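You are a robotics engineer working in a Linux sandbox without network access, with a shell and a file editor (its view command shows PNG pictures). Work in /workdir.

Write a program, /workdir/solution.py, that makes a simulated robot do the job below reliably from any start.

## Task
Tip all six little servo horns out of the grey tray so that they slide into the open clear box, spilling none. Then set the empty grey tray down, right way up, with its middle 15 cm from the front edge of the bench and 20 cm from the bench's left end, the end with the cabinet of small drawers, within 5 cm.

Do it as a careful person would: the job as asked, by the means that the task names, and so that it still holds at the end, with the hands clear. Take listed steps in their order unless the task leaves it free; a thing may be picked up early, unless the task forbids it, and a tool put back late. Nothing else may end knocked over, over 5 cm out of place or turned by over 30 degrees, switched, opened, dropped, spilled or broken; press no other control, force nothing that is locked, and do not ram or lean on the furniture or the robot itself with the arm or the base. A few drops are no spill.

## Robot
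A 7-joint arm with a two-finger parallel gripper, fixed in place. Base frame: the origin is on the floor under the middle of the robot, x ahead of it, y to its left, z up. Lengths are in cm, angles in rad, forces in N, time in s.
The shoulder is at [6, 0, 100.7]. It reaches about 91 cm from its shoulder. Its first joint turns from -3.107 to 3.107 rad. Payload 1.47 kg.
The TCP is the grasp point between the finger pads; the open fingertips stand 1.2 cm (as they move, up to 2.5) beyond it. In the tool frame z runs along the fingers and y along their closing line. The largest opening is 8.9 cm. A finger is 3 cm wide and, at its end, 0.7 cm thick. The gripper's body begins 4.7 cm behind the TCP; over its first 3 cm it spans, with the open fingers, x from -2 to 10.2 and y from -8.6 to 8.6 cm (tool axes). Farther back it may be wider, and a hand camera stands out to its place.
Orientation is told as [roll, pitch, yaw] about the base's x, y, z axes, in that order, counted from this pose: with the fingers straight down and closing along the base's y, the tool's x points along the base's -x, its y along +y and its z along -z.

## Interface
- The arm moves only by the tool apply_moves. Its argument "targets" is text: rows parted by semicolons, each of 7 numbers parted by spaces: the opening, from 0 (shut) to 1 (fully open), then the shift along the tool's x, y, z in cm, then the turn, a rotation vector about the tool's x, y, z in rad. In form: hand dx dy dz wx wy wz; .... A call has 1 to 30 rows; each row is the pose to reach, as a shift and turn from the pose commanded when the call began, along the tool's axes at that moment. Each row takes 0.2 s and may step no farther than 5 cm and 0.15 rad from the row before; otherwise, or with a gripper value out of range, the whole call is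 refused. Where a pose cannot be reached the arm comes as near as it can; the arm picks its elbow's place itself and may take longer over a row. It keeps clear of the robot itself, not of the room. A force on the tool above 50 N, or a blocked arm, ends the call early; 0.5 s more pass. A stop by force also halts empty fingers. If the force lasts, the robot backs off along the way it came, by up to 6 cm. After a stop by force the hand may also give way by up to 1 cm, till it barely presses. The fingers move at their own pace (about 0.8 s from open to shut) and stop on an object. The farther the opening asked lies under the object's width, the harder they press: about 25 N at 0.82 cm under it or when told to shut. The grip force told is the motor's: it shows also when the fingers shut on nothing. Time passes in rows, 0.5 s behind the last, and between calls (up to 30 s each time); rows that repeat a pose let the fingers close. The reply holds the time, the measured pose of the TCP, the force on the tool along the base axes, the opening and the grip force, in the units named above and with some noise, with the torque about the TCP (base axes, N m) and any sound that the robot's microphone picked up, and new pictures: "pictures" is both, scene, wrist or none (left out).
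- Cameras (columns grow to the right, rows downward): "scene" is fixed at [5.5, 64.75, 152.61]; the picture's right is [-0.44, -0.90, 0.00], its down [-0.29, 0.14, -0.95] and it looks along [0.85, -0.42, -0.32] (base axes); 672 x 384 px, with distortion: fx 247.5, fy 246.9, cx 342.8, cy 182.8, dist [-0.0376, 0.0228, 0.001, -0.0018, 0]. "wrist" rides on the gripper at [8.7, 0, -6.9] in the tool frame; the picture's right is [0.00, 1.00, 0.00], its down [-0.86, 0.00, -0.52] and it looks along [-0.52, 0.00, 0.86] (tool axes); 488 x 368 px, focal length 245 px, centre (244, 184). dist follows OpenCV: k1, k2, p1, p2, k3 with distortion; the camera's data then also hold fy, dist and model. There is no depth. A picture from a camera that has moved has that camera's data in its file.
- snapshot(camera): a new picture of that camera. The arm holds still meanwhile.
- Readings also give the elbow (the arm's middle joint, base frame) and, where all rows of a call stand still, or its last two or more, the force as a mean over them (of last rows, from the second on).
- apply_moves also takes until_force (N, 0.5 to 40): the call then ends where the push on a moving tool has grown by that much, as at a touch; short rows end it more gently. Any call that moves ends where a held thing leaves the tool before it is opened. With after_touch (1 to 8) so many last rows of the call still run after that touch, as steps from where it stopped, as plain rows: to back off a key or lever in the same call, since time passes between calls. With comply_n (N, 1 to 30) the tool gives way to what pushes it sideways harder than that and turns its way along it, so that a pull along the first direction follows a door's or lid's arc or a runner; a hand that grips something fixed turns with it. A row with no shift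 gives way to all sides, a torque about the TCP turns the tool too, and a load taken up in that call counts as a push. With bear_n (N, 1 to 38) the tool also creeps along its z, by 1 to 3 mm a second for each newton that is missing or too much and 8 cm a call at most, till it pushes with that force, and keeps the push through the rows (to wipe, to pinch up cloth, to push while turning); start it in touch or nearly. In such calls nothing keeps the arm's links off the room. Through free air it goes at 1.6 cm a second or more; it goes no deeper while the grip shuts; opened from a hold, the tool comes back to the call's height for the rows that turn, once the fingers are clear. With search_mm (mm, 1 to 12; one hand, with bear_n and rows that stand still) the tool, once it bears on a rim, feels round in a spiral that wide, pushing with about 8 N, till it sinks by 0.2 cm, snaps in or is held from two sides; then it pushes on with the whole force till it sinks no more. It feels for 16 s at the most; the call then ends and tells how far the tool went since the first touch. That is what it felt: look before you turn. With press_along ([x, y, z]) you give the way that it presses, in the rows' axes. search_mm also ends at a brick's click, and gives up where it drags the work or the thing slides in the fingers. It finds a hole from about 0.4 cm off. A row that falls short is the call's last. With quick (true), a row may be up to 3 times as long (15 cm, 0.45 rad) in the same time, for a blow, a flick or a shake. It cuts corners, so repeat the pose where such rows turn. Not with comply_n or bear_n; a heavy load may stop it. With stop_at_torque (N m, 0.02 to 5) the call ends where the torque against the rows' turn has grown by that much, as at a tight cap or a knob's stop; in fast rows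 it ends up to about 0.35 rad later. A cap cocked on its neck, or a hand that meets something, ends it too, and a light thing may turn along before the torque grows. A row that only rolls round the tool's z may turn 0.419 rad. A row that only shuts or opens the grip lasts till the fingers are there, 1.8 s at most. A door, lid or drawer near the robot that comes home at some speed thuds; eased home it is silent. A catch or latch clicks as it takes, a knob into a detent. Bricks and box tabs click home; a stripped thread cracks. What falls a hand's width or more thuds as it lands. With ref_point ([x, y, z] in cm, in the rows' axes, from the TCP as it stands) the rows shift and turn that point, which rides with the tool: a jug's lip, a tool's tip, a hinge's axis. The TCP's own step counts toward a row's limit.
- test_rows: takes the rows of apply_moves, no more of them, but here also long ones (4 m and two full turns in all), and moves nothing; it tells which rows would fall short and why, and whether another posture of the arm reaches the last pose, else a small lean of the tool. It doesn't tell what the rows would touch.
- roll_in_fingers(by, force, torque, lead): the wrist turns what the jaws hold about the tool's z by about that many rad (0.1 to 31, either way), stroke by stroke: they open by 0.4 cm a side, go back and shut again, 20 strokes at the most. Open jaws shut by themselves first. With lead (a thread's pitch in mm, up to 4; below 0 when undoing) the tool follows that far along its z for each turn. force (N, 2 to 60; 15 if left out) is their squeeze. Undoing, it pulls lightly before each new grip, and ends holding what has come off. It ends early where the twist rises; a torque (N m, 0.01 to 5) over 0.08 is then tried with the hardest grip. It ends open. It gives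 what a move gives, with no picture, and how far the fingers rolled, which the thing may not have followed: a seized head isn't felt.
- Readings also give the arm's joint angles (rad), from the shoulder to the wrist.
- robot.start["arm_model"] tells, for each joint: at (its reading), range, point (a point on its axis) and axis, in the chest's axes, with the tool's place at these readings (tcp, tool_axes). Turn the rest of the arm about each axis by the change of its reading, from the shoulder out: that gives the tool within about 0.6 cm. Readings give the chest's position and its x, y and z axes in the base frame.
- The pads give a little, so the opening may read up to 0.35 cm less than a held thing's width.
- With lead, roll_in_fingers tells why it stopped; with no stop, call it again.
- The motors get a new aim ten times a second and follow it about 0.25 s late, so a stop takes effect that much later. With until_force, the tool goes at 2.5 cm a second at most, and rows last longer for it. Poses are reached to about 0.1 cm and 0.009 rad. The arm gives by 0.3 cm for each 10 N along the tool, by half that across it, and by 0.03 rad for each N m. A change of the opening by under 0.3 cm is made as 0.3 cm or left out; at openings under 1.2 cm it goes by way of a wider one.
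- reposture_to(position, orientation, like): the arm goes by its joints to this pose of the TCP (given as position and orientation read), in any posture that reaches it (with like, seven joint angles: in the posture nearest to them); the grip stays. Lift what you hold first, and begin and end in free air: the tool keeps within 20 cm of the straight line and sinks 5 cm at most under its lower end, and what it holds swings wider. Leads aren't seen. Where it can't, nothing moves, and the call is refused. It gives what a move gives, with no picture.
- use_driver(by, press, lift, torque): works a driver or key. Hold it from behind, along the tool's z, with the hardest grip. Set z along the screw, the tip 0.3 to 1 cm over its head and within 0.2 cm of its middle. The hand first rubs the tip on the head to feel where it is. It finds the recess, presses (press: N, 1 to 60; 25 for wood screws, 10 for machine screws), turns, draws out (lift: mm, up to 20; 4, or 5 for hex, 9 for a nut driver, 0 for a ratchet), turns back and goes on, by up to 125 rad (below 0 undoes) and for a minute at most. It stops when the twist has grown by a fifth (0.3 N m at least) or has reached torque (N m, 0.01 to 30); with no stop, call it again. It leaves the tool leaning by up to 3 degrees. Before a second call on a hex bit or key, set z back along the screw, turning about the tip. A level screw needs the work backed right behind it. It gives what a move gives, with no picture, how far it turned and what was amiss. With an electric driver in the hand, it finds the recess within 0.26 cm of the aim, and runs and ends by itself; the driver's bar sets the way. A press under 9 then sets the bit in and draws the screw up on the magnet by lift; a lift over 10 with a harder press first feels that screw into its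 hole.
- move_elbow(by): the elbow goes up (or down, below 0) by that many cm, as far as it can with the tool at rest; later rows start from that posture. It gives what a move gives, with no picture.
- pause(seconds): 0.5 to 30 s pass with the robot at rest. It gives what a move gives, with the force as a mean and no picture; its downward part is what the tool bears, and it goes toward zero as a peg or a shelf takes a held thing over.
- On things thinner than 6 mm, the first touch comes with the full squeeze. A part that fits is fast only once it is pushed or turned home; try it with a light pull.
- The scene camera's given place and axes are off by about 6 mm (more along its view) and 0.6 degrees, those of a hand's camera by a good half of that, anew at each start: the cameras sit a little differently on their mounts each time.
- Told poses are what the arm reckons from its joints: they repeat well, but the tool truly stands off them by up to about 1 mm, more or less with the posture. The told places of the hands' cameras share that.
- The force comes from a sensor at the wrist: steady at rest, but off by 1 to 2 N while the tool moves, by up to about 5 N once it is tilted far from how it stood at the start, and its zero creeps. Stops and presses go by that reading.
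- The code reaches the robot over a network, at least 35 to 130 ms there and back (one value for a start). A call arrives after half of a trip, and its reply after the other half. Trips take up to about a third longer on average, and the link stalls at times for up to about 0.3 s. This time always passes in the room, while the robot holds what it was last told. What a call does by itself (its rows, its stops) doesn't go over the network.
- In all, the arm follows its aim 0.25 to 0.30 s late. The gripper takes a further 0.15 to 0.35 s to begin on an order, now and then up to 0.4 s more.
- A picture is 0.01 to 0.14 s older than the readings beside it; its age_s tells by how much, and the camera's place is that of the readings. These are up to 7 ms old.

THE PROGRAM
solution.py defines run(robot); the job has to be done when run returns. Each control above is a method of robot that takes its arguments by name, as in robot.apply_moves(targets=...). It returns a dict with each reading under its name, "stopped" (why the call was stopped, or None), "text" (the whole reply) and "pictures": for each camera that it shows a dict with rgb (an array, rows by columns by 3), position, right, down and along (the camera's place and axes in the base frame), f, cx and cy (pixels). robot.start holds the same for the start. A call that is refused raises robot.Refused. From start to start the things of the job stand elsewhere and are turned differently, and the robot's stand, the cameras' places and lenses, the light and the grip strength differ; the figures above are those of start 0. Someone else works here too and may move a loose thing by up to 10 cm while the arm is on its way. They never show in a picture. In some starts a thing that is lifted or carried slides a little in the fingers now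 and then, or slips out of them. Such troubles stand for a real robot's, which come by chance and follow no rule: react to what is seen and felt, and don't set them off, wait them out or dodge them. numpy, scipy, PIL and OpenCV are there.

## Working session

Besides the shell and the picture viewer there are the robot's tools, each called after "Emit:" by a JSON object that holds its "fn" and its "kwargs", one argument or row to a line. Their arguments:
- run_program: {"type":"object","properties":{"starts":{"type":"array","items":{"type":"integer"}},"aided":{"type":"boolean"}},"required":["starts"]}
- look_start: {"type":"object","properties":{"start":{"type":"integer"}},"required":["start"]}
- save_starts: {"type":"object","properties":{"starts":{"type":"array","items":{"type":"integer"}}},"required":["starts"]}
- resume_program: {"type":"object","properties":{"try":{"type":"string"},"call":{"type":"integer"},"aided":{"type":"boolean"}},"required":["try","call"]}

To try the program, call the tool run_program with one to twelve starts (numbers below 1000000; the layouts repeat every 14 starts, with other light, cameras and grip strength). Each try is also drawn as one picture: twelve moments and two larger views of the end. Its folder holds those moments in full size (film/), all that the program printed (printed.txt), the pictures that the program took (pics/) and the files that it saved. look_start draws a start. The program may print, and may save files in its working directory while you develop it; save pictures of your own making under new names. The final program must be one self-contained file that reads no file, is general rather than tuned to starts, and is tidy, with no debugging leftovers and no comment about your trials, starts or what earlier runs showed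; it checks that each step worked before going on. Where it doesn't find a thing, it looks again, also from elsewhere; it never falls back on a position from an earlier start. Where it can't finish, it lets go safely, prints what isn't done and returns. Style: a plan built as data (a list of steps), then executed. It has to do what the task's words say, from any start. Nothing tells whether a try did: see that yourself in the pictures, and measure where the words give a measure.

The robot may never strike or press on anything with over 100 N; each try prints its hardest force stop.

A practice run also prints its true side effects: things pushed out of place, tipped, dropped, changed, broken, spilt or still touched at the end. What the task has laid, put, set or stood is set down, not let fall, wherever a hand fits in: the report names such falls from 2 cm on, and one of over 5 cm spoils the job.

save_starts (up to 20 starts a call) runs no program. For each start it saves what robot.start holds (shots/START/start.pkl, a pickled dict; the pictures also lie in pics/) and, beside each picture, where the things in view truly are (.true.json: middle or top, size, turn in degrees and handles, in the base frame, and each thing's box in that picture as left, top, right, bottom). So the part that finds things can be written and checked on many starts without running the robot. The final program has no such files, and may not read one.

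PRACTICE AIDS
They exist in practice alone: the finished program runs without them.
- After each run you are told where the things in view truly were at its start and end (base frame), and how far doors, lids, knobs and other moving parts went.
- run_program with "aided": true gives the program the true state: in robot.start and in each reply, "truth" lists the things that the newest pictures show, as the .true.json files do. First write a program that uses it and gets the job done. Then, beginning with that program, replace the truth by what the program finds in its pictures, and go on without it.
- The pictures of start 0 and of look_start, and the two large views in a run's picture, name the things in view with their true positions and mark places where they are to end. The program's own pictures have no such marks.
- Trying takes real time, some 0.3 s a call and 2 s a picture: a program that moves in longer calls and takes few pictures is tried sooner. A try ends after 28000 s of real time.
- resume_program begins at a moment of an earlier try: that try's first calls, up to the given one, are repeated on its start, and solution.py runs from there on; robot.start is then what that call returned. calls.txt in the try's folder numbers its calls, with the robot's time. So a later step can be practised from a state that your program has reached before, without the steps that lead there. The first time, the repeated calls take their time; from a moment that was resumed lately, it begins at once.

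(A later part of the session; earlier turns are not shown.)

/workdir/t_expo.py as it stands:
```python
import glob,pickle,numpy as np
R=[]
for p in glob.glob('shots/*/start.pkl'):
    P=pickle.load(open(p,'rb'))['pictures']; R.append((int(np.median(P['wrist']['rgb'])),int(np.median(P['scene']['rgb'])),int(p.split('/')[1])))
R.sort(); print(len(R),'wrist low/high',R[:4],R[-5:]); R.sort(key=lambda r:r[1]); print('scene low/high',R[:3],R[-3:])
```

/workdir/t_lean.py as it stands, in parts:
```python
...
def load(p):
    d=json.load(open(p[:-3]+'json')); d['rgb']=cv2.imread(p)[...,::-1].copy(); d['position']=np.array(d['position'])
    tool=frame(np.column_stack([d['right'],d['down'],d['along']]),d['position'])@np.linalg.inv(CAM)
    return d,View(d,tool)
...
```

Emit:
{"fn": "save_starts", "kwargs": {
  "starts": [3079,3080,3081,3082,3083,3084,3085,3086,3087,3088,3089,3090,3091,3092,3093,3094,3095,3096,3097,3098]
}}

```text
shots/3079: start.pkl, pics/000_scene.true.json, pics/000_wrist.true.json
shots/3080: start.pkl, pics/000_scene.true.json, pics/000_wrist.true.json
shots/3081: start.pkl, pics/000_scene.true.json, pics/000_wrist.true.json
shots/3082: start.pkl, pics/000_scene.true.json, pics/000_wrist.true.json
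shots/3083: start.pkl, pics/000_scene.true.json, pics/000_wrist.true.json
shots/3084: start.pkl, pics/000_scene.true.json, pics/000_wrist.true.json
shots/3085: start.pkl, pics/000_scene.true.json, pics/000_wrist.true.json
shots/3086: start.pkl, pics/000_scene.true.json, pics/000_wrist.true.json
shots/3087: start.pkl, pics/000_scene.true.json, pics/000_wrist.true.json
shots/3088: start.pkl, pics/000_scene.true.json, pics/000_wrist.true.json
shots/3089: start.pkl, pics/000_scene.true.json, pics/000_wrist.true.json
shots/3090: start.pkl, pics/000_scene.true.json, pics/000_wrist.true.json
shots/3091: start.pkl, pics/000_scene.true.json, pics/000_wrist.true.json
shots/3092: start.pkl, pics/000_scene.true.json, pics/000_wrist.true.json
shots/3093: start.pkl, pics/000_scene.true.json, pics/000_wrist.true.json
shots/3094: start.pkl, pics/000_scene.true.json, pics/000_wrist.true.json
shots/3095: start.pkl, pics/000_scene.true.json, pics/000_wrist.true.json
shots/3096: start.pkl, pics/000_scene.true.json, pics/000_wrist.true.json
shots/3097: start.pkl, pics/000_scene.true.json, pics/000_wrist.true.json
shots/3098: start.pkl, pics/000_scene.true.json, pics/000_wrist.true.json
```

```bash
cd /workdir && python3 t_expo.py && python3 - <<'E'
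import glob,cv2,numpy as np
ims=[]
for s in '2012 2016 2018 2019 2020 2022'.split():
    im=cv2.imread(sorted(glob.glob(f'runs/027_start{s}/pics/*_wrist.png'))[-2])
    im=cv2.resize(im[72:162,205:295],(450,450),interpolation=cv2.INTER_CUBIC); cv2.putText(im,s,(5,25),0,0.9,(0,255,255),2); ims.append(im)
cv2.imwrite('b.png',np.vstack([np.hstack(ims[:3]),np.hstack(ims[3:])]))
E
```

```text
114 wrist low/high [(86, 103, 3003), (87, 113, 3026), (93, 120, 3043), (94, 116, 3089)] [(132, 114, 3066), (132, 139, 3000), (138, 124, 3028), (140, 147, 3009), (254, 118, 2014)]
scene low/high [(100, 92, 3016), (116, 95, 2), (96, 96, 3050)] [(117, 149, 0), (116, 159, 12), (118, 191, 3064)]
```

View /workdir/b.png

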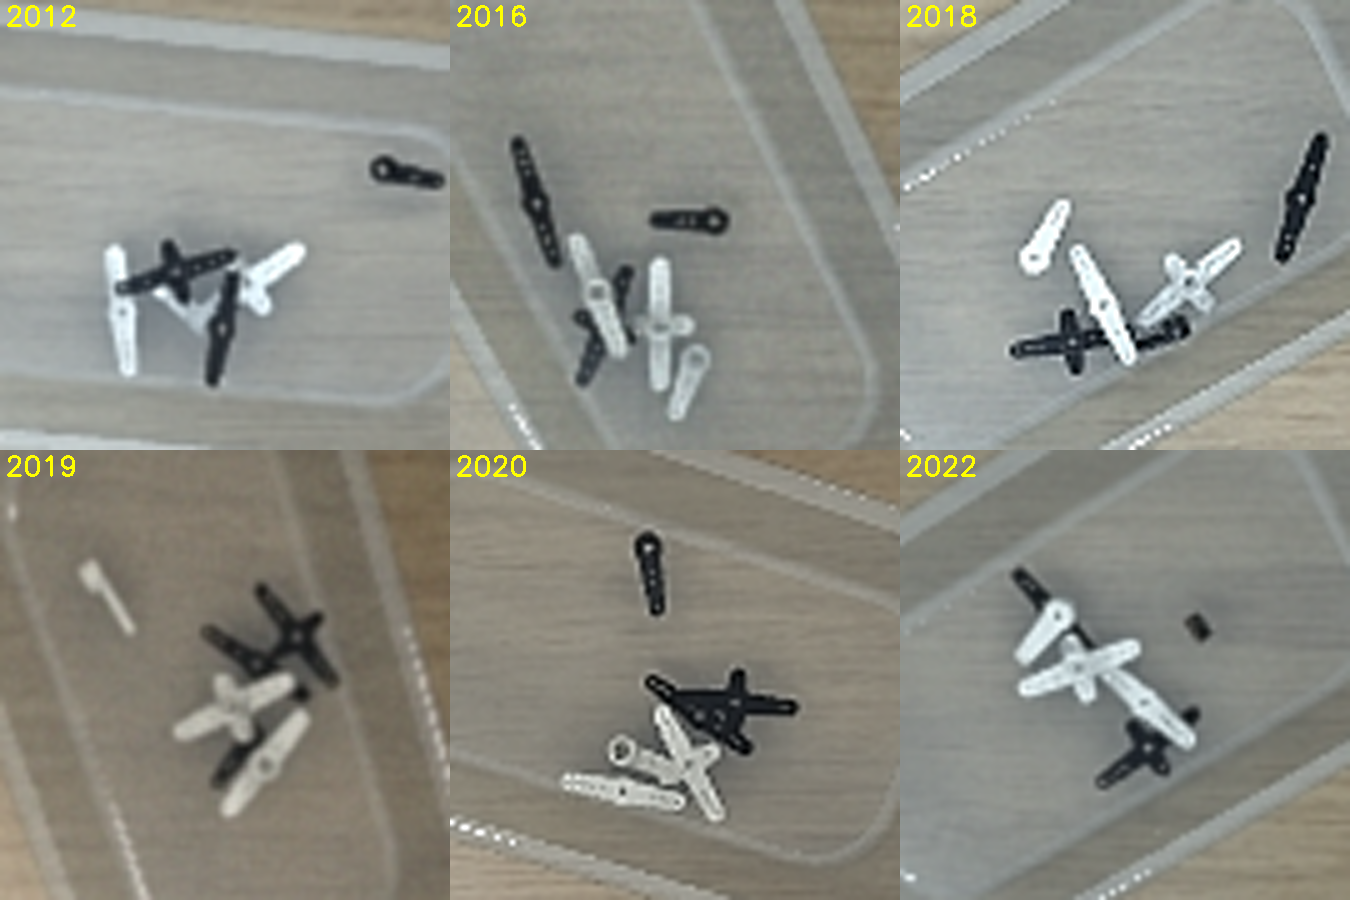

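```bash
cd /workdir && python3 - <<'E'
import glob,cv2,json,numpy as np
def crop(p,pt,half,label):
    d=json.load(open(p[:-3]+'json')); v=np.array(pt)-d['position']; z=v@d['along']
    u,w=d['cx']+d['f']*(v@d['right'])/z,d['cy']+d['f']*(v@d['down'])/z; h=int(half*d['f']/z)
    im=cv2.resize(cv2.getRectSubPix(cv2.imread(p),(2*h,2*h),(float(u),float(w))),(330,330),interpolation=cv2.INTER_CUBIC)
    cv2.putText(im,label,(5,22),0,0.7,(0,255,255),2); return im
ps=sorted(glob.glob('runs/027_start2022/pics/*_wrist.png'))
top=[crop(p,[56.2,-22.8,80.8],6,'2022 '+p[-13:-10]) for p in ps[-4:-1]]
low=[]
for s in ('2013','2015','2020'):
    ps=sorted(glob.glob(f'runs/027_start{s}/pics/*_wrist.png')); zs=[json.load(open(p[:-3]+'json'))['position'] for p in ps]
    k=[i for i in range(10,len(ps)) if abs(zs[i][0]-60)<0.3 and abs(zs[i][1]-8)<0.3 and zs[i][2]>130][0]
    im=cv2.resize(cv2.imread(ps[k+3])[10:220,139:349],(330,330)); cv2.putText(im,s+' after drop',(5,22),0,0.7,(0,255,255),2); low.append(im)
cv2.imwrite('b.png',np.vstack([np.hstack(top),np.hstack(low)]))
E
md5sum solution.py; for r in runs/026_* runs/027_*; do cmp -s $r/solution.py solution.py || echo differs $r; done; grep -nE "open\(|pickle|truth|development" solution.py
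```

```text
c1513438f46609233a54f35728620f32  solution.py
```

View /workdir/b.png

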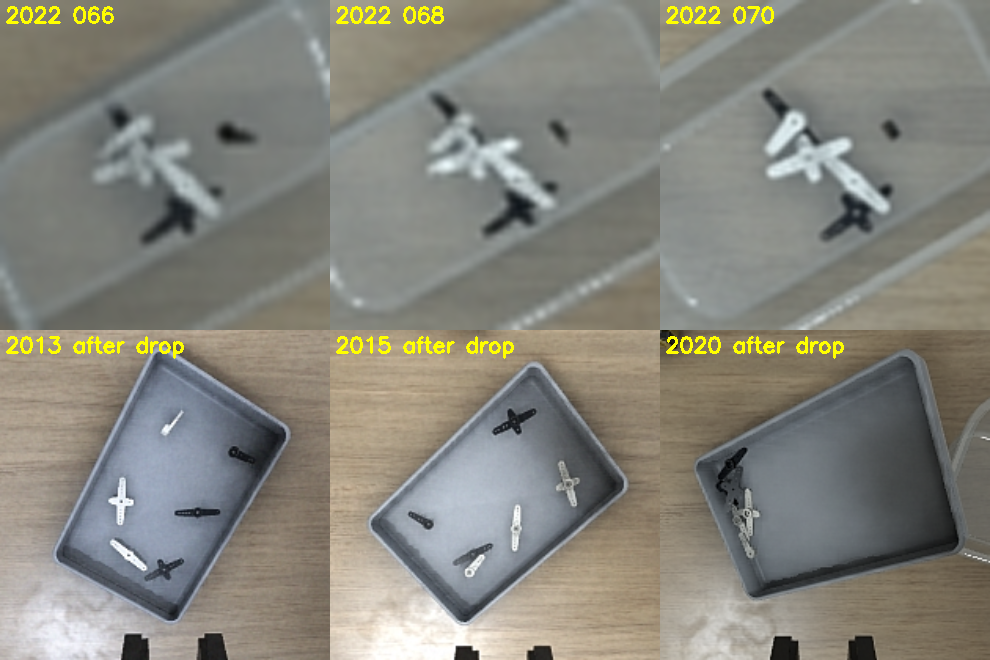

